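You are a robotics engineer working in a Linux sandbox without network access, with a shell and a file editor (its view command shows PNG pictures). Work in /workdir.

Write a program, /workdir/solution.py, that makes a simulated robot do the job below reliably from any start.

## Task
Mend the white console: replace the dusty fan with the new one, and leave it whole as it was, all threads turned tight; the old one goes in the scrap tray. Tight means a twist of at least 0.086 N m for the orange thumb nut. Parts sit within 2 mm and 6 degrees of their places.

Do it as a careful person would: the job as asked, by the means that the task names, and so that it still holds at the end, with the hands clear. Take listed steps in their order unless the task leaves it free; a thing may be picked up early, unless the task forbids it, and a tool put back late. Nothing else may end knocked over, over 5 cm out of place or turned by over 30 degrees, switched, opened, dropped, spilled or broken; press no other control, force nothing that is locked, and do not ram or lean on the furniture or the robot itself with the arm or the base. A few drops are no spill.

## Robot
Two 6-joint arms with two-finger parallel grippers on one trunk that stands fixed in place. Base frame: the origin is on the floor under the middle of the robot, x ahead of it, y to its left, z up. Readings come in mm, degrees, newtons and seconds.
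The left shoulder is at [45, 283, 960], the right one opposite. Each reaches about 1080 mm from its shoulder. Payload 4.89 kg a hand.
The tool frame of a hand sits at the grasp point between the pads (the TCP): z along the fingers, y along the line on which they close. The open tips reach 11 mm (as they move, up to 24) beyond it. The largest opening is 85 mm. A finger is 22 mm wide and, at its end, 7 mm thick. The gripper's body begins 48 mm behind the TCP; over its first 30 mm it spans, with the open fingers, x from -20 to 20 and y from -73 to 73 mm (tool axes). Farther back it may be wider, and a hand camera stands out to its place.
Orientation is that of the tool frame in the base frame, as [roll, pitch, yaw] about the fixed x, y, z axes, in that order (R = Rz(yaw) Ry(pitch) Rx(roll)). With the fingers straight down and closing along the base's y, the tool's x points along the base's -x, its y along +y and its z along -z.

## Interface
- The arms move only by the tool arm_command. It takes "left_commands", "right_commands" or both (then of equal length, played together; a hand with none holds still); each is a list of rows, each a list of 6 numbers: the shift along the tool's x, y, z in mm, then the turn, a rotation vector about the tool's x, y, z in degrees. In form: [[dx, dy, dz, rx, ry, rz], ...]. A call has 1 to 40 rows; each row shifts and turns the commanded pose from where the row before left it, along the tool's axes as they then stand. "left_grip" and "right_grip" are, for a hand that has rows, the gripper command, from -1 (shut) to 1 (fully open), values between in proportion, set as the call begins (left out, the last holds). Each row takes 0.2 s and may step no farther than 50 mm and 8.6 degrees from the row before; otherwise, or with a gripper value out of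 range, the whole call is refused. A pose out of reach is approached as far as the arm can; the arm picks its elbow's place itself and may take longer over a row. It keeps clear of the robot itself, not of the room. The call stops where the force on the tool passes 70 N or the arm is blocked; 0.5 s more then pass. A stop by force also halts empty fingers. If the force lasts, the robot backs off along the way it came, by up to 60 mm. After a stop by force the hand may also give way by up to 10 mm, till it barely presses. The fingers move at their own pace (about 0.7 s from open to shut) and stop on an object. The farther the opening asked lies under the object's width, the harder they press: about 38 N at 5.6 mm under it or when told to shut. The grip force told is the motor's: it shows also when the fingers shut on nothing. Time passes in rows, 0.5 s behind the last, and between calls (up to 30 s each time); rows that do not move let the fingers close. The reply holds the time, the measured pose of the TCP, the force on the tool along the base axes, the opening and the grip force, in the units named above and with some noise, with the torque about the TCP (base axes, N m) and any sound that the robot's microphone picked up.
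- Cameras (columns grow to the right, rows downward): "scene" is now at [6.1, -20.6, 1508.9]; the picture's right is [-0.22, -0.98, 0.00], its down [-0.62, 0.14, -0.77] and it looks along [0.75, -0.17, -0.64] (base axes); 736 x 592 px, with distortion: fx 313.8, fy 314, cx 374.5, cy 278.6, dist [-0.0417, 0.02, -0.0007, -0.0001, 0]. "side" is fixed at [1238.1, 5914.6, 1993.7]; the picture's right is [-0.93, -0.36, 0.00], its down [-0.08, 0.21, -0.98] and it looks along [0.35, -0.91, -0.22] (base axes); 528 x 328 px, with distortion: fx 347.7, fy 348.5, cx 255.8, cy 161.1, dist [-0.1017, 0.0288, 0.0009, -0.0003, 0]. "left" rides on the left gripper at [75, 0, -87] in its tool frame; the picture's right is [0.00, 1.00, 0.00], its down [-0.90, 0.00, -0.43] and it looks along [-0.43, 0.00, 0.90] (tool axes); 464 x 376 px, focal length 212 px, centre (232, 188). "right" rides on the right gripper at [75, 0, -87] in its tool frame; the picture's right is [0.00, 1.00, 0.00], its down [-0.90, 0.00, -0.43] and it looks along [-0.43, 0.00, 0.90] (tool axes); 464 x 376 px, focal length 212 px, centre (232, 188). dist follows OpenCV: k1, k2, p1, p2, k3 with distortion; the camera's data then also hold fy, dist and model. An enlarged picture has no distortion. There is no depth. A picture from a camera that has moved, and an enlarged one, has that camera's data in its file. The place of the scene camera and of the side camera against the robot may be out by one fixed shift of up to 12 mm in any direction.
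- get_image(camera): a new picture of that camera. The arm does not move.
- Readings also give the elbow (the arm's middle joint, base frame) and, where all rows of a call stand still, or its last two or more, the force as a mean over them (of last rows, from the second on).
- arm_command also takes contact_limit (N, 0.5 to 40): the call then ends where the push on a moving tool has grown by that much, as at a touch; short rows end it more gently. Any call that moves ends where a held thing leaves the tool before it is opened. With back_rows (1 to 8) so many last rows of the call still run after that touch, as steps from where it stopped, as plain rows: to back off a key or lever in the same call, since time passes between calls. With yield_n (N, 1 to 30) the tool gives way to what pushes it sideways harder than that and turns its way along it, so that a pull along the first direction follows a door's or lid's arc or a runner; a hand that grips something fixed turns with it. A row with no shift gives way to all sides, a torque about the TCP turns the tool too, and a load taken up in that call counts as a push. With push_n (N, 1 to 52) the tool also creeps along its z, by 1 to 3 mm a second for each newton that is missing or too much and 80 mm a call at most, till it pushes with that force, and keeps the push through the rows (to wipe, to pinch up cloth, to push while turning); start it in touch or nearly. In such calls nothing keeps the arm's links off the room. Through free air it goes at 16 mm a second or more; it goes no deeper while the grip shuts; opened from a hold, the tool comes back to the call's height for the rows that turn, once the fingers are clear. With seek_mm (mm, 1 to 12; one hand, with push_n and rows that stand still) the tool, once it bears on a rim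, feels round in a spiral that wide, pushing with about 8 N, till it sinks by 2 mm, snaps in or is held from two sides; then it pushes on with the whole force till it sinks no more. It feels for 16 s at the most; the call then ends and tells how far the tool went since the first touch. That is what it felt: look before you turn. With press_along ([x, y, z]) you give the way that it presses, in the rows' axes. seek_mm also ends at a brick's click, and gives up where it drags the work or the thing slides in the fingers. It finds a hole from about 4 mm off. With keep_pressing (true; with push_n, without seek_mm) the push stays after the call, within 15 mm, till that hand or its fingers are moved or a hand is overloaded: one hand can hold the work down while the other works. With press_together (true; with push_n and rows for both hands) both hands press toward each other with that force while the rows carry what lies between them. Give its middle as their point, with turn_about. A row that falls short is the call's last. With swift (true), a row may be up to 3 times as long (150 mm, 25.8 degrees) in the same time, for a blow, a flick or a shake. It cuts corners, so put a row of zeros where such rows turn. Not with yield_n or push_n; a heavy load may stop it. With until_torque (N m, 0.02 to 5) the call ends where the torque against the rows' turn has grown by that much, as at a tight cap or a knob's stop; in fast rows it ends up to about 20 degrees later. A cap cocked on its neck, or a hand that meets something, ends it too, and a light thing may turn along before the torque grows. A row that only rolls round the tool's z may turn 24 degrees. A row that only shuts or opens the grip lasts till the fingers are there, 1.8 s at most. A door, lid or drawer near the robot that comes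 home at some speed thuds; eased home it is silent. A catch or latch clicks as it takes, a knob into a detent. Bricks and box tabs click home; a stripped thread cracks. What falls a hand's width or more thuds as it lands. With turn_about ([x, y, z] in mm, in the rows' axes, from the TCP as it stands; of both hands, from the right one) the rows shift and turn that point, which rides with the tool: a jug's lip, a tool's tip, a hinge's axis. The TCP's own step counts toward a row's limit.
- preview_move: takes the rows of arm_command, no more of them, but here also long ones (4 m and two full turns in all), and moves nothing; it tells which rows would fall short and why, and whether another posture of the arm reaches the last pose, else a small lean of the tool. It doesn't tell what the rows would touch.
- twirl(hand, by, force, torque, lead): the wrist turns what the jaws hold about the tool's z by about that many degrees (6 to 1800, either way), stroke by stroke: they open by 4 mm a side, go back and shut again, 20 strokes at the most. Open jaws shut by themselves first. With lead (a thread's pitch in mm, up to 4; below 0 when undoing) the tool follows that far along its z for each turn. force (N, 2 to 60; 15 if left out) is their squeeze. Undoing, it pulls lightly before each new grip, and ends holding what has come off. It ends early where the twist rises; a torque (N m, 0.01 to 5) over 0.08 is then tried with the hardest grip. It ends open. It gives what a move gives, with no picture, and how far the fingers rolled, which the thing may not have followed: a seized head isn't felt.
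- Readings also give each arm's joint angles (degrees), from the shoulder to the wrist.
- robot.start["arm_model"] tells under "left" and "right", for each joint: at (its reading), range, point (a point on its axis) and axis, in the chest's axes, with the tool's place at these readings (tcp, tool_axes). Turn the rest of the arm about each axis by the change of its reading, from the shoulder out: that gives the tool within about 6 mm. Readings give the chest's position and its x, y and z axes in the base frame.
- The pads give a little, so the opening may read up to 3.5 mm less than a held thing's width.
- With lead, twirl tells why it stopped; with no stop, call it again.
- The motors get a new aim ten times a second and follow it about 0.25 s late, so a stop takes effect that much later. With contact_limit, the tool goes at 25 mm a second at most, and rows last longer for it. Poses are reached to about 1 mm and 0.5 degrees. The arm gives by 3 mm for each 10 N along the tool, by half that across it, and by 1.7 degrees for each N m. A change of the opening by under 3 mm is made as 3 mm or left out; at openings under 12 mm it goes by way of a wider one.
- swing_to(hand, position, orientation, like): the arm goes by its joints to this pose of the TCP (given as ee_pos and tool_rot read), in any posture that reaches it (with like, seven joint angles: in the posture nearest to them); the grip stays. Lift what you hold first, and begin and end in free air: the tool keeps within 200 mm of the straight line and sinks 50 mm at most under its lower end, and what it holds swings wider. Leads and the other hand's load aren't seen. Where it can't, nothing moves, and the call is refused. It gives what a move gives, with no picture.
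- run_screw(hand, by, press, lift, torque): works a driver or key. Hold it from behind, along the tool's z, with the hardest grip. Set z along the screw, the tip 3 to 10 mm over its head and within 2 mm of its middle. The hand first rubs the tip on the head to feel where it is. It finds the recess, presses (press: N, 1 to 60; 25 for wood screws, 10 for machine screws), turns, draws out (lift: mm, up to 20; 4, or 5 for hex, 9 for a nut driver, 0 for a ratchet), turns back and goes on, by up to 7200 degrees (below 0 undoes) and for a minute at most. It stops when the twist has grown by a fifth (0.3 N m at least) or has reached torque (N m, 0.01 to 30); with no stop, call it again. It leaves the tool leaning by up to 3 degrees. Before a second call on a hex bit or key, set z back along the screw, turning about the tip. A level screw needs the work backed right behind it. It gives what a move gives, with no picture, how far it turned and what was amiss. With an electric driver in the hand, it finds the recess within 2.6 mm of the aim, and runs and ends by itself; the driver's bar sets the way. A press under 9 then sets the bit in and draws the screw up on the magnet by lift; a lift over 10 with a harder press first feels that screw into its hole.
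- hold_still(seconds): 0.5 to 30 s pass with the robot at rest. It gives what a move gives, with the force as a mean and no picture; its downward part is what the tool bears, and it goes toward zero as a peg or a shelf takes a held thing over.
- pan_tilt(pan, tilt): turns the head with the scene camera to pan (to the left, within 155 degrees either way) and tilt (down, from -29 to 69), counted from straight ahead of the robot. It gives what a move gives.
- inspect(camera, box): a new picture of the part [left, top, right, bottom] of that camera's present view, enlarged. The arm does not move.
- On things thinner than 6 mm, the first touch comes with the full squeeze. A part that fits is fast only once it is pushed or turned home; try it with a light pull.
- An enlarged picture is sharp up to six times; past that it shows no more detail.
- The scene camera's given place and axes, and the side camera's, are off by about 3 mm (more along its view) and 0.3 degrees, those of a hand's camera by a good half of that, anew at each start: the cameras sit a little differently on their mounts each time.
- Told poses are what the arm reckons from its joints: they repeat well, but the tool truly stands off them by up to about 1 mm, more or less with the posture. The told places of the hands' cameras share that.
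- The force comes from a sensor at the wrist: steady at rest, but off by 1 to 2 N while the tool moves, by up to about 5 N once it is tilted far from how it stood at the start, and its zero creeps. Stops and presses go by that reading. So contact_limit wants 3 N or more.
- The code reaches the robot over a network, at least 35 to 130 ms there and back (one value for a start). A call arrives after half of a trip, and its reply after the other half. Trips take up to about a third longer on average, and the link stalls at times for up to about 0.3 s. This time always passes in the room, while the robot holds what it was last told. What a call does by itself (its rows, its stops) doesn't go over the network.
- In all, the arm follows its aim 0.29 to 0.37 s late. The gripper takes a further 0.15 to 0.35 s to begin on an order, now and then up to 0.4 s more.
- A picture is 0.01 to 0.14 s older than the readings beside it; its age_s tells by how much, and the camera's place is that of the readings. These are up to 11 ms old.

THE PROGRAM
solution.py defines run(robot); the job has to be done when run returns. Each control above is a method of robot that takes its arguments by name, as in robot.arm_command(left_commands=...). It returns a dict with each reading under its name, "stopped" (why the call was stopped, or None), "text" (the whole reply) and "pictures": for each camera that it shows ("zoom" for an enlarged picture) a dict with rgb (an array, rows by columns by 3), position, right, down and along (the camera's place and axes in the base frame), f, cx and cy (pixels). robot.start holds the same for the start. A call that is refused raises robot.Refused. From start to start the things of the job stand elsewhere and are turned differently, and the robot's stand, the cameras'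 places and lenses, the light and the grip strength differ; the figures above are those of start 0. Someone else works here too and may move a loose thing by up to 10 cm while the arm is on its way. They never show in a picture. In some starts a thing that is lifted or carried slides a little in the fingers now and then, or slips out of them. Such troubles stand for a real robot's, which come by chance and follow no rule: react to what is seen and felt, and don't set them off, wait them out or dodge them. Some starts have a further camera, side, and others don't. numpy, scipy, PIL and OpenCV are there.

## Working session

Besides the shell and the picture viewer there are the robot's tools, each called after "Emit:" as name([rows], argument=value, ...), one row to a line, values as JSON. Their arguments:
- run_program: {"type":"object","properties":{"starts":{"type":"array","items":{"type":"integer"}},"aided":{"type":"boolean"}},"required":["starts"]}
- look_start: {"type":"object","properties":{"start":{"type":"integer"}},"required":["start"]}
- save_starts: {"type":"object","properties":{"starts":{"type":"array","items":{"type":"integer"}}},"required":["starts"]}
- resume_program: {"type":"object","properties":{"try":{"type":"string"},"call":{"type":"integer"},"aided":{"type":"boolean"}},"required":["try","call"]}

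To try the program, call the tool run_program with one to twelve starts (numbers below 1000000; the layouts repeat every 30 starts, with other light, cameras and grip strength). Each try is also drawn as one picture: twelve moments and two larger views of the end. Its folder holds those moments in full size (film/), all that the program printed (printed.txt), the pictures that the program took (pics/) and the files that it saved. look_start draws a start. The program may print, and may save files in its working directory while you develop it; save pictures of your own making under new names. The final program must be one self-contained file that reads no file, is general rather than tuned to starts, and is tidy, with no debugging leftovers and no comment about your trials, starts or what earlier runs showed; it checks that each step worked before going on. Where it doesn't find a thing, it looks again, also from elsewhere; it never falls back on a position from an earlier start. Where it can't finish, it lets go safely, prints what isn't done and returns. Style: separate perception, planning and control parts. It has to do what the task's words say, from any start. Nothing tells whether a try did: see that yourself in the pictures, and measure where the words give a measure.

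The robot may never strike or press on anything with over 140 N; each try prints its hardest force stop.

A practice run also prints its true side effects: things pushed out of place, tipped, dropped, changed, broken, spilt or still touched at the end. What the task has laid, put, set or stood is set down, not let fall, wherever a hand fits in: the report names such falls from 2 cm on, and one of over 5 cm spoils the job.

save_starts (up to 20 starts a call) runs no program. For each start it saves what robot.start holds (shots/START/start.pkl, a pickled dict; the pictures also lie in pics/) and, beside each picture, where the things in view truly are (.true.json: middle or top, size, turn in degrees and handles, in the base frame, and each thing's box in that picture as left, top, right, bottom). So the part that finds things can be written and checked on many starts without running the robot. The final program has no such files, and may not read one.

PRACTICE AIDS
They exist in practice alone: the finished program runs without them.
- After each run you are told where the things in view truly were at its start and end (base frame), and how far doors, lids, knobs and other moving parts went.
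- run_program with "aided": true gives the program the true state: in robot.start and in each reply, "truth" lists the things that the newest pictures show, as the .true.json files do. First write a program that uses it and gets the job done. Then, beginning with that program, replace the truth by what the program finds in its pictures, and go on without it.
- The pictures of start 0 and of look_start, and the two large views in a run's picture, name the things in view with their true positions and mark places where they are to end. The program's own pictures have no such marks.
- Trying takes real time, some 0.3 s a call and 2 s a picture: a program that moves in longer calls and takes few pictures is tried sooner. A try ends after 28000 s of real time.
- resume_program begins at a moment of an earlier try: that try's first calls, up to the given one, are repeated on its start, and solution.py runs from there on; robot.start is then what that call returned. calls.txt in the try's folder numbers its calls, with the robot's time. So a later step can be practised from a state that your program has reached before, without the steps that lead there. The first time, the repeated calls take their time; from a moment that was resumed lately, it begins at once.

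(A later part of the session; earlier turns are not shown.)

```bash
cd /workdir && cat dev/sum.py dev/debug.py; cat dev/tz; ls runs/049_start79 | head -30
```

```text
import sys,glob,re,os
os.chdir('/workdir')
for d in sorted(sum((glob.glob(f'runs/{p}*') for p in sys.argv[1:]),[])):
    log=open(d+'/log.txt').read(); L=log.split('\n')
    steps=[int(x) for x in re.findall(r'STEP \d+ call (\d+)',log)]
    tz=[]
    for m in re.finditer(r'^tighten.*\n((?:(?:  #|      TRUE).*\n)+)',log,re.M):
        t=[float(x) for x in re.findall(r'Tz (\S+)',m.group(1))]
        k=[i for i,l in enumerate(re.findall(r'  #.*',m.group(1))) if "'t_grip': -0.4" in l]
        k=k[0] if k else len(t)
        tz.append('%.2f(%d)'%(t[k-1]-t[0],k))
    last={}
    for m in re.finditer(r'TRUE (.*?) \[(.*?)\] y(\S+) t\S+ tilt (\S+)',log):
        p=[float(x) for x in m.group(2).split()]; name=m.group(1)
        if 'nut' in name:
            if max(abs(p[0]),abs(p[1]))>60: continue
            name='nut+' if p[0]>0 else 'nut-'
        last[name]='%s(%.0f,%.0f,%.1f)'%(name.split()[-1],*p)
    print(d[5:],'calls',[b-a for a,b in zip(steps,steps[1:])],'Tz',*tz,'|',*[last.get(k,'?') for k in('new fan','fan guard','nut-','nut+','dust filter','fan hatch')])


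# ---- development only
import pickle as _pk, os as _os, traceback as _tb, time as _time
_log = open("log.txt", "w", buffering=1); _n = [0]; _t = [0]; _calls = [0]
np.set_printoptions(precision=2, suppress=True, linewidth=200)
def _S(T): return '%s y%.2f t%.2f' % (T[:3, 3], yaw_of(T), tilt_of(T))
_J = [None]; _seen = set(); _T = [None]
def _C(T):
    j = _J[0]
    return _S(T if j is None or j.console is None else inverse(j.console) @ T)
def L(*a): print(*a, file=_log)
class _Robot:
    def __init__(s, r): s.r = r; s.start = r.start; s.Refused = r.Refused
    def __getattr__(s, n):
        f = getattr(s.r, n)
        def call(**k):
            rep = f(**k); _calls[0] += 1
            if 't' in rep: _t[0] = rep['t']
            if 'left_commands' in k and 'left_ee_pos' in rep:
                T = pose(rep['left_ee_pos'], axes=Rotation.from_euler('xyz', rep['left_tool_rot'], degrees=True).as_matrix())
                extra = [l for l in rep['text'].split('\n') if not l.startswith(('t:', 'left_', 'right_', 'chest', 'head pan', 'stopped in row', 'left joints', 'right joints'))]
                L('  #%d t%.0f LEFT n%d %s' % (_calls[0], rep['t'], len(k['left_commands']), {a[-6:]: round(b, 2) for a, b in k.items() if not isinstance(b, (list, str))}),
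                  _C(T), np.round(rep['left_joint angles']), 'F', rep['left_contact_force'], 'FR', rep['right_contact_force'], 'w', rep['left_width'], rep['left_finger_force'], (rep['stopped'] or '')[:200], *extra)
            elif 'right_ee_pos' in rep:
                rows = k.get('right_commands', [])
                T = pose(rep['right_ee_pos'], axes=Rotation.from_euler('xyz', rep['right_tool_rot'], degrees=True).as_matrix())
                extra = [l for l in rep['text'].split('\n') if not l.startswith(('t:', 'left_', 'right_', 'chest', 'head pan', 'stopped in row', 'left joints', 'right joints'))]
                L('  #%d t%.0f %s n%d %s' % (_calls[0], rep['t'], '' if n == 'arm_command' else n, len(rows), {a[-6:]: round(b, 2) for a, b in k.items() if not isinstance(b, (list, str))}),
                  _C(T @ DOWN), 'j%.0f' % rep['right_joint angles'][-1], 'F', rep['right_contact_force'], 'Tz', rep['right_ft_torque'][2], 'w', rep['right_width'], rep['right_finger_force'], (rep['stopped'] or '').replace('(right hand): ','').replace('the force on the tool changed by as much as was asked','touch').split('; the commanded')[0][:150], *extra)
            if rep.get('truth'): _T[0] = rep['truth']
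            for x in rep.get('truth') or []:
                if 'centre' in x and any(w in x['name'] for w in ('fan', 'nut', 'guard', 'filter', 'tray', 'white')):
                    key = (x['name'], tuple(x['centre']), x.get('yaw'), x.get('tilt'))
                    if key not in _seen:
                        _seen.add(key); j = _J[0]
                        T = pose((*x['centre'][:2], x['foot_top_z'][0]), x.get('yaw') or 0)
                        L('      TRUE', x['name'], _C(T), 'tilt', x.get('tilt'), {a: b for a, b in x.items() if a not in ('name', 'centre', 'yaw', 'tilt', 'foot_top_z', 'size', 'box')})
            return rep
        return call
_look = Arm.look
def look(self, points=None):
    v = _look(self, points); _n[0] += 1; v.n = _n[0]
    j = _J[0]
    _pk.dump(dict(v.__dict__, rgb=np.clip(v.rgb, 0, 255).astype(np.uint8), console=j.console, truth=_T[0], held=self.held, load=self.load and self.load.name), open('v%03d.pkl' % v.n, 'wb'))
    L('  #%d view %d%s' % (_calls[0], v.n, '' if points is None else ' zoom'))
    return v
Arm.look = look
_locate = locate
_names = {id(globals()[n]): n for n in 'HATCH FILTER GUARD FAN NUT TRAY CONSOLE CLOSED_CONSOLE UPTURNED_GUARD UPTURNED_FAN'.split()}
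def locate(view, kind, guesses, *a, **k):
    t = _time.process_time(); fs = _locate(view, kind, guesses, *a, **k)
    if not fs: L('    fit none'); return fs
    _pk.dump((getattr(view, 'n', 0), _names[id(kind)], guesses, a, k, [(f.place, f.quality, f.seen) for f in fs], view.screens), open('fits.pkl', 'ab'))
    L('    fit v%d %s' % (getattr(view, 'n', 0), _names[id(kind)]), _C(fs[0].place), 'vs guess', untwist(inverse(guesses[0]) @ fs[0].place), 'q', [round(f.merit, 2) for f in fs[:4]], 'seen %.2f' % fs[0].seen, '%.1fs' % (_time.process_time() - t))
    return fs
def _trace(name):
    f = getattr(Job, name)
    def g(self, *a, **k):
        L('%s %s t%.0f #%d' % (name, ' '.join(x.name for x in a if isinstance(x, Part)), _t[0], _calls[0]))
        try: r = f(self, *a, **k)
        except (Mishap, Unfinished) as e:
            L('!!', name, type(e).__name__, e); raise
        if name == 'measure_console': L('   console', _S(self.console), 'cam', untwist(self.arm.camera_error), 'bal', self.arm.balance)
        if name == 'survey': L('   ', [(p.name, _C(s)) for p, s in self.spots.items()], _C(self.tray.place), _C(self.new_fan.place))
        if name in ('measure_held', 'close_on'): L('    held', untwist(grasp_of(self.arm.load.kind) @ self.arm.held))
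        return r
    setattr(Job, name, g)
for _name in 'find_console measure_console survey find take close_on measure_held set_down take_out lay_aside scrap lower_over_seat examine put_in unscrew screw_on tighten check let_go turn_over present take_back'.split():
    if hasattr(Job, _name): _trace(_name)
_init = Job.__init__
def _i(self, robot): _J[0] = self; _init(self, robot)
Job.__init__ = _i
_steps = Job.steps
_RESUME = None; _EXPERIMENT = None
_PF = ('seat', 'place', 'seated', 'dropped')
def _state(j):
    a = j.arm; ix = lambda p: None if p is None else j.parts.index(p)
    st = j.robot.start
    start = {k: v for k, v in st.items() if k not in ('pictures', 'truth')}
    start['pictures'] = {n: dict(st['pictures'][n], rgb=np.zeros(np.shape(st['pictures'][n]['rgb']), np.uint8)) for n in ('left', 'right')}
    return dict(call=_calls[0], start=start, console=j.console, spots={ix(p): s for p, s in j.spots.items()}, parts=[{k: getattr(p, k) for k in _PF} for p in j.parts], kinds=[_names[id(p.kind)] for p in j.parts],
                arm=dict(camera_error=a.camera_error, balance=a.balance, held=a.held), load=ix(a.load))
def _restore(j, s):
    j.console = s['console']; j.spots = {j.parts[i]: v for i, v in s['spots'].items()}
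    for p, d in zip(j.parts, s['parts']): p.__dict__.update(d)
    for p, n in zip(j.parts, s.get('kinds', [])): p.kind = globals()[n]
    j.arm.__dict__.update(s['arm']); j.arm.load = None if s['load'] is None else j.parts[s['load']]
def steps(self):
    out = []
    def wrapped(i, f):
        def g(*a):
            if not _os.path.exists('state%02d.pkl' % i):
                _pk.dump(dict(_state(self), step=i), open('state%02d.pkl' % i, 'wb')); L('STEP %d call %d' % (i, _calls[0]))
            return f(*a)
        return g
    out = [(s[0], wrapped(i, s[1]), *s[2:]) for i, s in enumerate(_steps(self))]
    if _RESUME:
        _restore(self, _RESUME); self.arm.note(self.robot.r.start); self.helper.note(self.robot.r.start); out = out[_RESUME['step']:_RESUME.get('end')]
    if _EXPERIMENT: return [('experiment', _EXPERIMENT, self)]
    return out
Job.steps = steps
_run = run
def run(robot):
    r = _Robot(robot)
    if _RESUME: _RESUME['start']['pictures'].setdefault('left', _RESUME['start']['pictures']['right']); r.start = _RESUME['start']; _calls[0] = _RESUME['call']
    try: _run(r)
    except Exception: _tb.print_exc(); _tb.print_exc(file=_log)
    print('time', _t[0], 'calls', _calls[0], 'views', _n[0])
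def _true(name, near=None):
    c = [x for x in _T[0] if name in x['name'] and 'centre' in x]
    if not c: return 'unseen'
    near = _J[0].arm.tool if near is None else near
    x = min(c, key=lambda x: np.hypot(*(np.array(x['centre'][:2]) - near[:2, 3])))
    return '%s tilt %s' % (_C(pose((*x['centre'][:2], x['foot_top_z'][0]), x.get('yaw') or 0)), x.get('tilt'))
_TN = {'hatch': 'fan hatch', 'dust filter': 'dust filter', 'guard': 'fan guard', 'new fan': 'new fan', 'dusty fan': 'dusty fan', 'first nut': 'thumb nut', 'second nut': 'thumb nut', 'scrap tray': 'scrap tray'}
#!/bin/bash
for r in runs/$1*; do echo == $r; awk '/^tighten/{p=1} /^STEP|^put_in/{p=0} p' $r/log.txt | grep -v TRUE | sed -E 's/ F \[[^]]*\]//; s/\{[^}]*\}//' | awk '{ if ($0 ~ /^  #/) { match($0,/j-?[0-9]+/); j=substr($0,RSTART,RLENGTH); match($0,/Tz [-0-9.]+/); t=substr($0,RSTART+3,RLENGTH-3); s=($0 ~ /stopped/)?"*":""; if ($0 !~ /view/) printf "%s%s ", t,s } else if ($0 !~ /fit/) printf "\n" }'; echo; done
calls.txt
film
film.png
fits.pkl
log.txt
pics
printed.txt
solution.py
state00.pkl
state01.pkl
state02.pkl
state03.pkl
state04.pkl
state05.pkl
state06.pkl
state07.pkl
state08.pkl
state09.pkl
state10.pkl
state11.pkl
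state12.pkl
state13.pkl
state14.pkl
v001.pkl
v002.pkl
v003.pkl
v004.pkl
v005.pkl
v006.pkl
v007.pkl
```

```bash
cd /workdir && awk '/^STEP 9 /{p=1} /^STEP 10 /{p=0} p' runs/049_start79/log.txt | cut -c1-230
```

```text
STEP 9 call 186
put_in guard t366 #186
take guard t366 #186
find guard t366 #186
examine guard t366 #186
  #187 t368  n9 {'t_grip': 1.0} [281.61  61.34  49.16] y0.22 t0.44 j46 F [-0.1, 1.2, 0.0] Tz 0.02 w 84.8 0.1 
  #188 view 33 zoom
  #189 t370  n4 {'t_grip': 1.0} [224.48  88.15  49.12] y0.22 t0.19 j50 F [-0.6, 1.3, -0.2] Tz 0.01 w 84.8 0.1 
  #190 view 34 zoom
    fit v33 UPTURNED_GUARD [224.41  88.08 -76.52] y-0.00 t0.08 vs guess [-0.08 -0.02  1.99 -0.11 -0.16 -0.03] q [0.8, 0.8, 0.8, 0.8] seen 1.00 0.6s
    fit v34 UPTURNED_GUARD [224.33  87.85 -76.23] y-0.02 t0.07 vs guess [-0.16 -0.26  2.28 -0.07 -0.08 -0.04] q [0.8, 0.8, 0.79, 0.79] seen 1.00 0.6s
    fit v33 GUARD [224.41  88.09 -68.56] y0.00 t0.10 vs guess [-0.1  -0.01  9.96  0.07 -0.14 -0.02] q [0.88, 0.88, 0.88, 0.88] seen 1.00 0.5s
    fit v34 GUARD [224.37  87.85 -68.34] y-0.01 t0.10 vs guess [-0.15 -0.25 10.18 -0.05 -0.25 -0.04] q [0.9, 0.9, 0.89, 0.89] seen 1.00 0.6s
close_on guard t370 #190
  #191 t375  n3 {'t_grip': -0.32} [224.56  88.08  49.22] y-0.38 t0.31 j51 F [0.4, 0.3, -0.3] Tz 0.02 w 29.2 0.0 
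  #192 t380  n20 {'_limit': 6} [224.36  88.12 -28.28] y0.02 t0.05 j50 F [0.1, 0.9, -0.2] Tz 0.03 w 29.2 0.0 
      TRUE fan guard [302.01 100.62 -68.57] y0.12 t0.15 tilt 0 {}
  #193 t382  n5 {'_limit': 6} [224.19  88.13 -41.18] y0.02 t0.05 j50 F [-0.1, 1.3, 0.2] Tz 0.02 w 29.2 0.0 
  #194 t383  n1 {'t_grip': -0.54} [224.26  88.06 -41.08] y0.02 t0.55 j50 F [-0.9, 1.2, -0.2] Tz 0.01 w 19.2 0.1 
  #195 t384  n1 {'t_grip': -1.0} [224.26  88.06 -40.98] y0.02 t0.55 j50 F [-0.8, 0.9, -0.4] Tz 0.01 w 0.0 28.3 
  #196 t386  n1 {'t_grip': -0.32} [224.26  88.06 -41.08] y0.02 t0.55 j50 F [-0.9, 1.1, -0.3] Tz 0.01 w 28.7 0.2 
!! close_on Mishap the fingers did not get hold of the guard
!! take Mishap the fingers did not get hold of the guard
!! put_in Mishap the fingers did not get hold of the guard
put_in guard t386 #196
take guard t386 #196
find guard t386 #196
examine guard t386 #196
  #197 t387  n3 {} [224.49  88.01  49.72] y0.02 t0.62 j50 F [-0.1, 0.8, -0.2] Tz 0.03 w 28.7 0.0 
  #198 t388  n4 {'t_grip': 1.0} [281.54  61.12  49.26] y0.02 t0.05 j46 F [-1.1, 1.4, 0.2] Tz 0.01 w 85.2 0.0 
  #199 view 35 zoom
  #200 t390  n4 {'t_grip': 1.0} [224.2   87.73  49.42] y0.12 t0.05 j50 F [-0.2, 1.1, -0.4] Tz 0.03 w 85.2 0.0 
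  #201 view 36 zoom
    fit v35 UPTURNED_GUARD [237.43  97.52 -74.98] y0.53 t11.86 vs guess [ 13.07   9.67   3.56  -6.   -10.39  -0.  ] q [0.0, 0.0, 0.0, 0.0] seen 1.00 0.4s
    fit v36 UPTURNED_GUARD [237.1   99.89 -75.08] y-1.66 t11.67 vs guess [ 12.75  12.04   3.46  -5.31 -10.55  -2.12] q [0.02, 0.02, 0.02, 0.01] seen 1.00 0.5s
    fit v35 GUARD [236.86  97.51 -67.09] y0.53 t11.86 vs guess [ 12.48   9.67  11.45  -6.   -10.39  -0.  ] q [0.0, 0.0, 0.0, 0.0] seen 0.99 0.4s
    fit v36 GUARD [238.56  99.72 -68.29] y0.23 t0.52 vs guess [14.19 11.88 10.25 -0.35 -0.55  0.24] q [0.02, 0.01, 0.01, 0.01] seen 1.00 0.5s
examine guard t390 #201
  #202 t395  n8 {} [224.2   87.87  49.62] y179.92 t0.36 j-130 F [-0.8, 1.1, 0.1] Tz 0.03 w 85.2 0.0 
  #203 t396  n4 {'t_grip': 1.0} [149.25  87.42  50.01] y179.92 t0.05 j-126 F [-0.3, 1.2, -0.5] Tz 0.03 w 85.2 0.0 
  #204 view 37 zoom
  #205 t398  n4 {'t_grip': 1.0} [224.84  88.08  49.22] y179.92 t0.15 j-130 F [-0.5, 1.7, -0.6] Tz 0.01 w 85.2 0.1 
  #206 view 38 zoom
    fit v37 UPTURNED_GUARD [237.69  98.86 -68.28] y-179.62 t1.63 vs guess [-13.33 -11.01  10.26  -0.2   -1.47   0.39] q [0.03, 0.03, 0.02, 0.02] seen 1.00 0.5s
    fit v38 UPTURNED_GUARD [237.64 100.76 -77.45] y-179.37 t12.19 vs guess [-13.29 -12.9    1.09  -5.94 -10.48   0.09] q [0.02, 0.02, 0.02, 0.01] seen 1.00 0.5s
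    fit v37 GUARD [238.01  98.82 -62.54] y-179.55 t4.03 vs guess [-13.62 -10.98  16.    -0.79   4.09   0.49] q [0.03, 0.03, 0.03, 0.02] seen 1.00 0.5s
    fit v38 GUARD [238.51  99.91 -77.88] y-179.82 t1.52 vs guess [-14.16 -12.06   0.67  -1.19  -0.77   0.18] q [0.02, 0.02, 0.01, 0.01] seen 1.00 0.5s
  #207 t403  n8 {} [225.05  88.15  48.92] y-0.08 t0.46 j50 F [-1.2, 1.4, -0.3] Tz 0.03 w 85.2 0.1 
  #208 t404  n5 {'t_grip': 1.0} [214.55  71.03 159.74] y0.12 t0.16 j50 F [-0.2, 1.2, -0.6] Tz 0.02 w 85.2 0.0 
  #209 view 39
    fit v39 GUARD [302.33  99.91 -69.41] y0.22 t2.26 vs guess [123.71  29.39   9.29  -0.68  -2.31   0.21] q [0.83, 0.81, 0.8, 0.47] seen 1.00 1.1s
examine guard t404 #209
  #210 t410  n6 {'t_grip': 1.0} [321.63  29.67  49.15] y0.22 t0.08 j43 F [-0.1, 1.0, -0.4] Tz 0.02 w 85.2 0.1 
  #211 view 40 zoom
  #212 t412  n4 {'t_grip': 1.0} [277.71  63.52  49.28] y0.22 t0.08 j46 F [-0.3, 0.3, -0.7] Tz 0.01 w 85.2 0.1 
  #213 view 41 zoom
    fit v40 UPTURNED_GUARD [301.91 100.14 -76.65] y0.32 t0.21 vs guess [-0.4   0.22  2.05  0.14 -0.03  0.1 ] q [0.81, 0.81, 0.8, 0.8] seen 1.00 0.6s
    fit v41 UPTURNED_GUARD [301.43  99.98 -76.61] y0.32 t0.09 vs guess [-0.88  0.07  2.09  0.03 -0.08  0.1 ] q [0.8, 0.79, 0.79, 0.79] seen 1.00 0.5s
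    fit v40 GUARD [301.95 100.14 -68.75] y0.31 t0.28 vs guess [-0.38  0.23  9.96  0.24 -0.13  0.09] q [0.89, 0.89, 0.89, 0.89] seen 1.00 0.6s
    fit v41 GUARD [301.48  99.99 -68.72] y0.33 t0.18 vs guess [-0.85  0.08  9.98  0.15 -0.19  0.11] q [0.91, 0.91, 0.91, 0.91] seen 1.00 0.6s
close_on guard t412 #213
  #214 t416  n4 {'t_grip': -0.32} [293.    93.88  54.15] y-0.08 t8.69 j48 F [-0.6, 1.4, 0.5] Tz 0.0 w 29.2 0.0 
  #215 t421  n21 {'_limit': 6} [296.47  97.75 -27.95] y0.32 t8.80 j48 F [-0.6, 1.4, 0.5] Tz 0.02 w 29.2 0.0 
  #216 t423  n5 {'_limit': 6} [298.77  98.4  -38.86] y0.32 t8.80 j48 F [-0.4, 1.7, -0.1] Tz 0.0 w 29.2 0.1 
  #217 t424  n1 {'t_grip': -0.54} [298.63  98.4  -38.96] y0.32 t8.80 j48 F [-0.5, 1.7, -0.1] Tz 0.0 w 19.2 0.1 
  #218 t425  n1 {'t_grip': -1.0} [298.7   98.33 -38.86] y0.32 t8.73 j48 F [-0.6, 1.7, 0.2] Tz 0.01 w 17.7 37.3 
      TRUE fan guard [301.31  99.91 -68.57] y0.12 t0.15 tilt 0 {}
    held [-1.58  0.   -2.3  -0.    8.5  -0.  ]
  #219 t427  n6 {'_limit': 16.0} [298.52  98.11 -24.76] y0.32 t8.80 j48 F [-0.7, 1.9, -0.9] Tz -0.03 w 17.7 38.1 
      TRUE fan guard [301.34  99.9  -54.57] y0.12 t0.15 tilt 0 {}
  #220 t428  n3 {} [295.33  93.4   49.35] y0.32 t8.80 j48 F [-0.9, 2.0, -0.6] Tz 0.0 w 17.7 37.9 
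      TRUE fan guard [298.    94.9   19.44] y0.12 t0.15 tilt 0 {}
!! put_in Mishap the guard is held askew
put_in guard t428 #220
lay_aside  t428 #220
  #221 t430  n4 {} [220.95  87.58  48.73] y0.12 t8.56 j52 F [-0.4, 2.0, -0.4] Tz 0.01 w 17.7 37.7 
      TRUE fan guard [224.48  87.67  17.62] y0.12 t0.15 tilt 2 {}
measure_held  t430 #221
  #222 view 42 zoom
    fit v42 GUARD [224.58  87.66  18.34] y1.19 t0.37 vs guess [ 0.35  0.15 -0.37 -0.2  -0.34  1.03] q [0.74, 0.74, 0.73, 0.72] seen 0.61 0.5s
    held [-1.29  0.15 -2.72 -0.12  8.16  1.04]
set_down  t430 #222
  #223 t432  n4 {} [221.51  87.75  -7.47] y-1.28 t8.26 j53 F [-0.5, 1.4, -0.5] Tz 0.02 w 17.7 37.5 
      TRUE fan guard [224.34  87.7  -38.38] y-1.88 t0.15 tilt 3 {}
  #224 t436  n18 {'_limit': 4.0} [220.8   87.27 -37.27] y-1.28 t8.26 j53 F [-0.7, 0.8, 0.9] Tz 0.03 w 17.7 37.6 stopped in row 15 touch
      TRUE fan guard [224.26  87.72 -68.38] y-1.88 t0.15 tilt 3 {}
  #225 t437  n1 {'t_grip': -0.32} [220.8   87.27 -37.27] y-1.28 t8.26 j53 F [-0.4, 1.4, 0.1] Tz 0.03 w 29.2 0.0 
      TRUE fan guard [224.26  87.72 -68.38] y-1.88 t0.15 tilt 0 {}
  #226 t438  n2 {} [221.02  87.54  -7.37] y-1.28 t8.26 j53 F [-1.3, 1.5, 0.2] Tz 0.03 w 29.2 0.1 
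take guard t438 #226
find guard t438 #226
examine guard t438 #226
  #227 t439  n3 {} [221.02  87.37  49.03] y-1.28 t8.26 j53 F [-0.8, 1.1, 0.2] Tz 0.02 w 29.6 0.1 
  #228 t441  n4 {'t_grip': 1.0} [281.96  60.56  49.66] y-0.18 t0.43 j46 F [0.1, 1.2, 0.0] Tz 0.02 w 85.2 0.0 
  #229 view 43 zoom
  #230 t443  n4 {'t_grip': 1.0} [223.71  87.23  49.22] y-0.18 t0.25 j50 F [-0.4, 1.6, -0.1] Tz 0.01 w 85.2 0.1 
  #231 view 44 zoom
    fit v43 UPTURNED_GUARD [223.78  87.56 -76.64] y-1.65 t0.13 vs guess [-0.09  0.29  1.87 -0.09 -0.26 -1.37] q [0.82, 0.82, 0.82, 0.82] seen 1.00 0.6s
    fit v44 UPTURNED_GUARD [223.64  87.33 -76.46] y-1.66 t0.06 vs guess [-0.23  0.06  2.06 -0.08 -0.11 -1.39] q [0.8, 0.8, 0.8, 0.8] seen 1.00 0.6s
    fit v43 GUARD [223.77  87.56 -68.66] y-1.64 t0.09 vs guess [-0.13  0.3   9.86  0.04 -0.2  -1.36] q [0.88, 0.88, 0.88, 0.88] seen 1.00 0.6s
    fit v44 GUARD [223.67  87.34 -68.57] y-1.65 t0.14 vs guess [-0.22  0.07  9.95 -0.   -0.29 -1.38] q [0.9, 0.9, 0.9, 0.9] seen 1.00 0.6s
close_on guard t443 #231
  #232 t448  n3 {'t_grip': -0.32} [223.64  87.3   49.32] y-1.78 t0.26 j52 F [0.1, 1.5, -1.1] Tz 0.02 w 28.7 0.0 
  #233 t453  n20 {'_limit': 6} [223.72  87.63 -28.18] y-1.78 t0.26 j52 F [-0.6, 0.7, 0.0] Tz 0.02 w 28.7 0.0 
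  #234 t455  n6 {'_limit': 6} [223.62  87.56 -40.48] y-1.78 t0.26 j52 F [0.2, 1.9, -0.6] Tz 0.03 w 28.7 0.0 
  #235 t456  n1 {'t_grip': -0.54} [223.62  87.56 -40.48] y-1.28 t0.26 j52 F [-0.1, 1.1, -0.2] Tz 0.03 w 19.6 0.0 
  #236 t457  n1 {'t_grip': -1.0} [223.62  87.56 -40.48] y-1.28 t0.26 j52 F [-0.1, 1.2, -0.3] Tz 0.03 w 17.7 37.9 
    held [ 0.18  0.   -0.39  0.   -0.1  -0.  ]
  #237 t459  n6 {'_limit': 16.0} [223.66  87.41 -27.28] y-1.28 t0.26 j52 F [-0.5, 0.9, -0.9] Tz 0.01 w 17.7 38.3 
      TRUE fan guard [224.29  87.71 -55.38] y-1.88 t0.15 tilt 0 {}
  #238 t460  n3 {} [223.22  87.16  49.92] y-1.28 t0.26 j52 F [-0.2, 1.3, -0.2] Tz 0.02 w 17.7 37.7 
      TRUE fan guard [223.07  87.67  21.63] y-1.88 t0.15 tilt 0 {}
lower_over_seat guard t460 #238
  #239 t462  n7 {} [ 0.38  0.69 48.74] y-0.38 t0.31 j60 F [-0.6, 1.0, -0.6] Tz 0.03 w 17.7 37.9 
      TRUE fan guard [ 1.23  0.92 21.14] y-0.88 t0.15 tilt 0 {}
  #240 view 45
measure_held  t462 #240
  #241 view 46 zoom
    fit v46 GUARD [ 0.47  0.41 20.6 ] y-0.80 t1.23 vs guess [-0.24  0.12 -0.12 -0.01  1.45 -0.4 ] q [0.8, 0.77, 0.76, 0.76] seen 0.58 0.5s
    held [-0.07  0.12 -0.51 -0.01  1.35 -0.4 ]
    fit v45 CONSOLE [-0.26 -0.25  0.  ] y-0.00 t0.01 vs guess [-0.26 -0.25  0.    0.    0.01 -0.  ] q [1.0, 0.85, 0.85, 0.85] seen 0.63 0.1s
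  #242 t464  n2 {} [-1.    0.39 18.94] y0.52 t1.51 j60 F [-0.6, 0.9, -0.3] Tz 0.02 w 17.7 38.1 
      TRUE fan guard [-0.01  1.18 -9.86] y0.12 t0.13 tilt 2 {}
  #243 t466  n3 {} [-0.43 -0.18 19.04] y0.52 t1.51 j60 F [-0.3, 1.5, -0.6] Tz 0.02 w 17.7 37.3 
      TRUE fan guard [ 0.7   0.48 -9.86] y0.12 t0.13 tilt 2 {}
  #244 t468  n10 {'_limit': 4.0} [-0.19 -0.03  0.94] y0.62 t1.51 j60 F [-0.1, 1.4, 0.5] Tz 0.02 w 17.7 37.8 stopped in row 10 touch
  #245 t470  n3 {'_limit': 10.0} [-0.19  0.12  0.94] y0.62 t1.51 j60 F [-0.2, 1.5, 0.9] Tz 0.02 w 17.7 37.3 stopped in row 3 touch
  #246 t471  n1 {'t_grip': -0.39} [-0.26  0.04  0.94] y0.52 t1.51 j60 F [-0.5, 1.2, 0.2] Tz 0.02 w 26.4 0.1 
  #247 t472  n3 {} [-0.08 -0.05 49.24] y0.52 t1.51 j60 F [-0.5, 1.2, -0.8] Tz 0.01 w 26.4 0.2 
  #248 t474  n3 {'t_grip': 1.0} [-0.15  0.3  50.54] y0.02 t0.15 j60 F [0.0, 1.3, -0.6] Tz 0.02 w 85.2 0.2 
  #249 view 47
    fit v47 CONSOLE [ 0.12  0.19 -0.02] y0.02 t0.02 vs guess [ 0.12  0.19 -0.02 -0.    0.02  0.02] q [1.0, 0.89, 0.87, 0.81] seen 0.96 0.1s
  #250 view 48 zoom
    fit v48 GUARD [  0.38   0.11 -27.02] y0.23 t0.21 vs guess [ 0.38  0.11 -0.02  0.02 -0.21  0.23] q [0.89, 0.39, 0.32] seen 1.00 0.1s
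```

```bash
cd /workdir && awk '/^STEP 12 /{p=1} /^STEP 13 /{p=0} p' runs/049_start86/log.txt | cut -c1-230 | head -70
```

```text
STEP 12 call 333
put_in dust filter t687 #333
take dust filter t687 #333
find dust filter t687 #333
examine dust filter t687 #333
  #334 t690  n10 {'t_grip': 1.0} [-356.87  -67.17   49.18] y0.00 t0.30 j84 F [0.6, 0.1, -0.3] Tz 0.02 w 85.3 0.1 
  #335 view 52 zoom
  #336 t692  n4 {'t_grip': 1.0} [-431.61  -67.1    49.29] y-0.50 t0.20 j91 F [0.7, 0.1, -0.4] Tz 0.02 w 85.3 0.1 
  #337 view 53 zoom
    fit v52 FILTER [-431.6   -66.95  -77.89] y-0.14 t0.13 vs guess [ 0.1   0.25  0.05 -0.05  0.1   0.02] q [0.96, 0.96, 0.96, 0.96] seen 0.76 0.6s
    fit v53 FILTER [-431.36  -67.12  -78.14] y-0.17 t0.26 vs guess [ 0.34  0.07 -0.2  -0.2   0.12 -0.  ] q [0.95, 0.95, 0.95, 0.95] seen 0.77 0.6s
close_on dust filter t692 #337
  #338 t695  n3 {'t_grip': -0.46} [-431.75  -67.1    50.19] y0.00 t0.38 j91 F [0.4, 0.0, -0.2] Tz 0.01 w 22.7 0.1 
  #339 t700  n22 {'_limit': 6} [-431.55  -66.37  -35.41] y0.00 t0.20 j91 F [0.2, 0.2, -0.4] Tz 0.02 w 22.7 0.1 
      TRUE dust filter [-422.22    6.44  -78.65] y0.00 t0.03 tilt 0 {}
  #340 t702  n5 {'_limit': 6} [-431.55  -66.8   -46.41] y0.00 t0.10 j91 F [0.7, 0.5, 0.2] Tz 0.02 w 22.7 0.1 
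  #341 t703  n1 {'t_grip': -0.68} [-431.55  -66.8   -46.41] y0.00 t0.10 j91 F [0.5, 0.2, 0.2] Tz 0.03 w 14.0 0.1 
  #342 t705  n1 {'t_grip': -1.0} [-431.55  -66.8   -46.41] y0.00 t0.10 j91 F [0.5, 0.3, -0.1] Tz 0.02 w 0.0 29.9 
  #343 t706  n1 {'t_grip': -0.46} [-431.55  -66.8   -46.51] y0.00 t0.10 j91 F [0.7, 0.3, 0.0] Tz 0.02 w 22.7 0.0 
!! close_on Mishap the fingers did not get hold of the dust filter
!! take Mishap the fingers did not get hold of the dust filter
!! put_in Mishap the fingers did not get hold of the dust filter
put_in dust filter t706 #343
take dust filter t706 #343
find dust filter t706 #343
examine dust filter t706 #343
  #344 t708  n4 {} [-431.12  -67.45   49.69] y0.00 t0.10 j91 F [0.6, 0.2, -0.8] Tz 0.02 w 22.7 0.2 
  #345 t710  n4 {'t_grip': 1.0} [-355.95  -67.66   49.88] y-0.40 t0.29 j84 F [0.2, 0.6, -0.2] Tz 0.03 w 85.3 0.0 
  #346 view 54 zoom
  #347 t712  n4 {'t_grip': 1.0} [-431.4   -67.03   49.59] y-0.40 t0.25 j91 F [0.2, 0.1, -0.3] Tz 0.02 w 85.3 0.2 
  #348 view 55 zoom
    fit v54 FILTER [-420.87  -55.63  -65.88] y-0.62 t6.45 vs guess [10.46 11.52 12.08  1.27 -6.34 -0.38] q [0.3, 0.3, 0.27, 0.27] seen 0.72 0.6s
    fit v55 FILTER [-422.49  -54.72  -77.93] y-0.20 t0.13 vs guess [ 8.84 12.43  0.03 -0.05  0.1  -0.04] q [0.28, 0.28, 0.28, 0.28] seen 0.77 0.6s
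examine dust filter t712 #348
  #349 t716  n8 {} [-431.54  -66.46   49.69] y-180.00 t0.24 j-89 F [0.5, 0.0, -0.1] Tz 0.01 w 85.3 0.2 
  #350 t717  n4 {'t_grip': 1.0} [-506.35  -67.03   50.39] y179.90 t0.25 j-82 F [0.8, 0.2, -0.2] Tz 0.02 w 85.3 0.0 
  #351 view 56 zoom
  #352 t719  n4 {'t_grip': 1.0} [-431.4   -67.03   50.19] y179.90 t0.16 j-89 F [0.0, 0.4, -0.4] Tz 0.0 w 85.3 0.0 
  #353 view 57 zoom
    fit v56 FILTER [-420.93  -55.13  -68.75] y179.08 t6.15 vs guess [-10.4  -12.02   9.2   -3.53   5.06  -0.6 ] q [0.33, 0.32, 0.32, 0.31] seen 0.62 0.6s
    fit v57 FILTER [-421.09  -56.18  -63.84] y179.58 t2.77 vs guess [-10.24 -10.96  14.11  -0.61   2.72  -0.24] q [0.28, 0.26, 0.26, 0.26] seen 0.77 0.6s
  #354 t723  n8 {} [-431.4   -67.03   50.09] y-0.20 t0.10 j91 F [0.4, 0.1, 0.0] Tz 0.0 w 85.3 0.1 
  #355 t724  n5 {'t_grip': 1.0} [-431.18  -67.32  160.49] y-0.10 t0.10 j91 F [0.1, 0.2, -0.9] Tz 0.0 w 85.3 0.0 
  #356 view 58
    fit v58 FILTER [-422.71    5.65  -78.01] y-0.16 t0.38 vs guess [45.24 72.77 -0.03 -0.21  0.29 -0.16] q [0.99, 0.99, 0.88, 0.73] seen 0.77 2.6s
examine dust filter t724 #356
  #357 t730  n6 {'t_grip': 1.0} [-348.39    6.52   49.84] y0.00 t0.29 j84 F [0.2, 0.0, 0.0] Tz 0.01 w 85.3 0.0 
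  #358 view 59 zoom
  #359 t732  n4 {'t_grip': 1.0} [-422.71    5.31   49.95] y0.00 t0.23 j90 F [0.8, 0.0, -0.3] Tz 0.02 w 85.3 0.0 
  #360 view 60 zoom
    fit v59 FILTER [-422.49    5.72  -77.82] y-0.13 t0.13 vs guess [ 0.2   0.05  0.17 -0.1   0.01  0.02] q [1.0, 1.0, 1.0, 1.0] seen 0.77 0.6s
    fit v60 FILTER [-422.32    5.58  -77.89] y-0.17 t0.14 vs guess [ 0.37 -0.09  0.09 -0.09  0.08 -0.01] q [1.0, 1.0, 1.0, 1.0] seen 0.77 0.6s
close_on dust filter t732 #360
  #361 t735  n3 {'t_grip': -0.46} [-421.64    5.66   50.15] y0.00 t0.13 j90 F [0.7, 0.0, -0.5] Tz 0.02 w 23.2 0.1 
  #362 t740  n22 {'_limit': 6} [-421.93    5.76  -32.95] y-0.40 t0.12 j90 F [0.1, 0.0, -0.1] Tz 0.02 w 23.2 0.1 
  #363 t742  n6 {'_limit': 6} [-421.93    6.18  -47.25] y-0.40 t0.12 j90 F [0.4, -0.1, 0.4] Tz 0.02 w 23.2 0.0 
  #364 t743  n1 {'t_grip': -0.68} [-421.86    6.25  -47.35] y-0.40 t0.12 j90 F [0.5, 0.0, 0.3] Tz 0.02 w 13.2 0.0 
  #365 t744  n1 {'t_grip': -1.0} [-421.86    6.25  -47.35] y-0.40 t0.12 j90 F [0.3, -0.1, 0.3] Tz 0.01 w 11.9 36.8 
      TRUE dust filter [-422.22    6.44  -78.65] y-1.00 t0.03 tilt 0 {}
    held [-0.39  0.    0.83 -0.   -0.1   0.  ]
  #366 t746  n7 {'_limit': 16.0} [-421.93    6.04  -31.25] y-0.40 t0.11 j90 F [0.5, 0.1, -0.7] Tz 0.01 w 11.9 36.5 
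      TRUE dust filter [-422.22    6.45  -62.65] y0.00 t0.03 tilt 0 {}
  #367 t748  n3 {} [-421.79    5.95   50.15] y-0.40 t0.12 j90 F [0.4, 0.1, -1.1] Tz 0.01 w 11.9 36.6 
      TRUE dust filter [-422.21    6.5    19.35] y0.00 t0.03 tilt 0 {}
lower_over_seat dust filter t748 #367
  #368 t751  n11 {} [ 0.57 -0.75 50.93] y0.00 t0.12 j56 F [0.3, 0.3, -0.8] Tz 0.01 w 11.9 36.4 
      TRUE dust filter [-0.07 -1.26 19.33] y0.00 t0.03 tilt 0 {}
  #369 view 61
measure_held  t751 #369
    fit v61 FILTER [ 0.26 -1.   20.49] y-0.09 t0.59 vs guess [-0.18 -0.29 -0.03  0.03 -0.53 -0.11] q [0.88, 0.88, 0.87, 0.86] seen 0.50 0.5s
```

```bash
cd /workdir && awk '/^screw_on/{p=1} /^STEP 11/{p=0; exit} p' runs/049_start78/log.txt | cut -c1-210; head -20 runs/049_start78/calls.txt
```

```text
screw_on second nut t447 #231
  #232 t448  n1 {'t_grip': -0.44} [24.6  24.85  1.52] y0.83 t0.55 j51 F [0.2, 0.0, -0.1] Tz -0.01 w 23.5 0.1 
      TRUE orange thumb nut [ 24.61  23.83 -20.97] y-22.17 t0.06 tilt 0 {}
  #233 t451  n10 {} [23.61 26.65  1.42] y-139.87 t0.59 j-168 F [0.3, 0.1, 0.2] Tz 0.0 w 23.5 0.1 
  #234 t452  n2 {} [24.7  24.75  4.62] y-139.97 t0.31 j-168 F [0.8, 0.1, -0.2] Tz -0.01 w 23.5 0.1 
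  #235 t453  n1 {'t_grip': -0.59} [24.8  24.65  4.62] y-139.97 t0.31 j-168 F [0.9, -0.1, -0.2] Tz 0.0 w 17.5 0.1 
  #236 t455  n1 {'t_grip': -1.0} [24.9  24.55  4.62] y-139.87 t0.43 j-168 F [1.0, -0.6, 0.1] Tz 0.0 w 15.1 33.7 
      TRUE orange thumb nut [ 24.61  23.83 -20.97] y-23.17 t0.06 tilt 0 {}
  #237 t456  n3 {'_limit': 4.0} [24.9  24.65  4.62] y-139.97 t0.48 j-168 F [1.1, 0.4, 0.8] Tz -0.02 w 14.9 33.5 stopped in row 3 touch
      TRUE orange thumb nut [ 24.61  23.83 -20.97] y-25.17 t0.06 tilt 0 {}
  #238 t457  n1 {} [24.8  24.55  4.52] y-139.97 t0.43 j-168 F [0.4, 0.4, 3.1] Tz -0.02 w 14.9 33.7 
      TRUE orange thumb nut [ 24.62  24.83 -20.98] y-26.17 t0.06 tilt 0 {}
  #239 t461  n16 {'torque': 0.12, 't_grip': -1.0} [24.9  24.15  3.73] y-116.27 t0.19 j168 F [0.9, -0.2, -0.1] Tz 0.0 w 14.9 33.5 
      TRUE orange thumb nut [ 24.62  23.83 -21.97] y-3.17 t0.06 tilt 0 {}
  #240 t465  n15 {'t_grip': -0.44} [24.8  24.35  3.52] y-140.17 t0.26 j-168 F [0.7, -0.2, 0.2] Tz 0.01 w 24.0 0.1 
  #241 t470  n15 {'torque': 0.12, 't_grip': -1.0} [25.1  24.25  2.93] y-116.07 t0.25 j168 F [1.0, 0.3, 0.3] Tz -0.02 w 16.1 34.1 
      TRUE orange thumb nut [ 24.62  23.83 -21.97] y21.83 t0.06 tilt 0 {}
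      TRUE white console [ -0.43  -1.13 -67.97] y-0.17 t0.06 tilt 0 {}
  #242 t474  n15 {'t_grip': -0.44} [25.4  24.65  4.52] y-140.57 t0.26 j-168 F [0.7, -0.1, 0.0] Tz -0.01 w 24.0 0.1 
  #243 t478  n15 {'torque': 0.12, 't_grip': -1.0} [25.3  24.65  4.02] y-116.17 t0.13 j168 F [1.2, 1.0, 0.3] Tz 0.0 w 14.9 33.4 
      TRUE orange thumb nut [ 24.62  23.83 -22.97] y43.83 t0.06 tilt 0 {}
  #244 t483  n15 {'t_grip': -0.44} [25.   24.65  2.12] y-140.27 t0.21 j-168 F [0.3, -0.3, 0.1] Tz 0.0 w 24.0 0.3 
  #245 t488  n15 {'torque': 0.12, 't_grip': -1.0} [25.5  24.35  1.63] y-116.17 t0.35 j168 F [0.3, 0.2, 0.2] Tz -0.02 w 16.1 33.4 
      TRUE orange thumb nut [ 24.62  23.83 -23.97] y67.83 t0.06 tilt 0 {}
  #246 t493  n15 {'t_grip': -0.44} [25.   24.45  2.02] y-140.47 t0.12 j-168 F [0.7, 0.0, -0.2] Tz -0.01 w 24.0 0.1 
  #247 t498  n15 {'torque': 0.12, 't_grip': -1.0} [25.4  24.55  1.43] y-116.17 t0.28 j168 F [0.5, -0.5, -1.1] Tz 0.03 w 15.1 34.2 
      TRUE orange thumb nut [ 24.62  23.83 -23.97] y88.83 t0.06 tilt 0 {}
  #248 t503  n15 {'t_grip': -0.44} [25.   24.65  2.22] y-140.37 t0.40 j-168 F [0.8, -0.1, 0.0] Tz 0.0 w 24.0 0.1 
  #249 t507  n15 {'torque': 0.12, 't_grip': -1.0} [24.9  24.45  1.42] y-116.17 t0.15 j168 F [0.5, -0.1, 0.3] Tz 0.01 w 16.1 33.4 
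      TRUE orange thumb nut [ 24.62  23.83 -24.97] y113.83 t0.06 tilt 0 {}
  #250 t511  n15 {'t_grip': -0.44} [25.   24.45  0.82] y-140.17 t0.21 j-168 F [0.4, -0.6, 0.1] Tz -0.01 w 24.0 0.0 
  #251 t514  n15 {'torque': 0.12, 't_grip': -1.0} [25.3  24.64  0.52] y51.83 t0.22 j-0 F [0.0, 0.5, 0.4] Tz -0.14 w 14.9 33.9 stopped in row 10 the torque grew by the amount asked
      TRUE orange thumb nut [ 24.62  23.83 -24.97] y-60.17 t0.06 tilt 0 {}
  #252 t517  n8 {'t_grip': -0.44} [25.2  24.85  0.52] y-139.67 t0.40 j-168 F [0.5, -0.3, 0.2] Tz -0.02 w 24.0 0.1 
      TRUE orange thumb nut [ 24.62  23.83 -24.97] y-59.17 t0.06 tilt 0 {}
tighten  t517 #252
  #253 t518  n4 {} [25.2  24.85  0.52] y-139.87 t0.33 j-168 F [0.6, -0.1, 0.3] Tz -0.02 w 24.0 0.1 
  #254 t520  n1 {'t_grip': -1.0} [25.3  24.74  0.52] y-139.77 t0.33 j-168 F [0.0, -0.6, 0.3] Tz 0.0 w 15.6 33.6 
  #255 t521  n3 {} [25.3  24.74  0.42] y-145.67 t0.32 j-162 F [0.4, 0.1, 0.8] Tz 0.08 w 15.6 33.9 
      TRUE orange thumb nut [ 24.62  23.83 -24.97] y-65.17 t0.06 tilt 0 {}
  #256 t522  n3 {} [25.3  24.74  0.42] y-148.57 t0.32 j-160 F [0.3, 0.3, 0.8] Tz 0.09 w 15.6 34.3 
      TRUE orange thumb nut [ 24.62  23.83 -24.97] y-68.17 t0.06 tilt 0 {}
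  #257 t524  n3 {} [25.3  24.74  0.42] y-151.37 t0.32 j-157 F [-0.2, 0.5, 0.9] Tz 0.07 w 15.6 34.3 
      TRUE orange thumb nut [ 24.62  23.83 -24.97] y-70.17 t0.06 tilt 0 {}
  #258 t525  n3 {} [25.3  24.74  0.42] y-157.57 t0.24 j-151 F [1.5, -0.5, 0.4] Tz 0.08 w 15.6 33.6 
      TRUE orange thumb nut [ 24.62  23.83 -24.97] y-75.17 t0.06 tilt 0 {}
  #259 t526  n3 {} [25.3  24.64  0.42] y-160.57 t0.24 j-148 F [-0.6, -0.5, 1.3] Tz 0.06 w 16.1 33.6 
      TRUE orange thumb nut [ 24.62  23.83 -24.97] y-76.17 t0.06 tilt 0 {}
  #260 t528  n3 {} [25.2  24.64  0.32] y-166.37 t0.09 j-142 F [0.0, -0.4, 0.5] Tz 0.03 w 16.1 33.7 
      TRUE orange thumb nut [ 24.62  23.83 -24.97] y-77.17 t0.06 tilt 0 {}
  #261 t529  n3 {} [25.2  24.64  0.32] y-172.57 t0.18 j-136 F [-0.1, 0.6, 0.7] Tz 0.02 w 16.1 33.8 
  #262 t530  n3 {} [25.1  24.65  0.32] y-178.67 t0.16 j-130 F [1.4, -0.8, 0.1] Tz -0.04 w 15.6 34.2 
  #263 t531  n3 {} [25.   24.65  0.22] y175.43 t0.25 j-124 F [0.7, -0.9, 0.2] Tz -0.04 w 15.1 34.3 
  #264 t532  n3 {} [24.9  24.55  0.22] y169.63 t0.07 j-118 F [1.3, -0.2, 0.3] Tz 0.1 w 14.9 34.0 
  #265 t534  n3 {} [24.9  24.65  0.22] y166.53 t0.06 j-115 F [1.0, -0.5, 0.1] Tz 0.1 w 14.9 33.8 
      TRUE orange thumb nut [ 24.62  23.83 -24.97] y-78.17 t0.06 tilt 0 {}
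  #266 t535  n1 {'t_grip': -0.44} [24.9  24.55  0.22] y166.53 t0.06 j-115 F [0.4, -0.5, 0.1] Tz -0.02 w 24.0 0.0 
  #267 t536  n3 {} [25.27 25.38 50.32] y166.53 t0.06 j-115 F [0.3, -0.2, 0.1] Tz -0.03 w 24.0 0.0 
  #268 t538  n7 {} [25.17 25.29 50.42] y-0.47 t0.07 j52 F [0.2, -0.2, 0.5] Tz -0.02 w 24.0 0.0 
  #269 t540  n3 {'t_grip': 1.0} [ 0.49 -0.44 49.93] y0.43 t0.43 j52 F [0.5, -0.2, -0.1] Tz -0.01 w 85.2 0.0 
  #270 view 42
    fit v42 CONSOLE [-0.48 -0.45  0.  ] y-0.11 t0.01 vs guess [-0.48 -0.45  0.    0.   -0.01 -0.11] q [0.99, 0.87, 0.87, 0.86] seen 0.96 0.1s
  #271 view 43 zoom
    fit v43 NUT [ 24.99  25.08 -25.  ] y-0.77 t0.01 vs guess [-0.01  0.08  0.   -0.    0.01 -0.77] q [0.94, 0.94, 0.14] seen 0.78 0.0s
1 1.3 s arm_command
2 5.5 s arm_command
3 9.8 s arm_command
4 9.9 s get_image
5 13.9 s arm_command
6 16.0 s arm_command
7 19.1 s arm_command
8 20.2 s arm_command
9 22.4 s arm_command
10 24.5 s arm_command
11 24.6 s get_image
12 27.2 s arm_command
13 28.5 s arm_command
14 28.6 s get_image
15 30.8 s arm_command
16 30.9 s get_image
17 34.8 s arm_command
18 34.9 s get_image
19 39.0 s arm_command
20 39.1 s get_image
```

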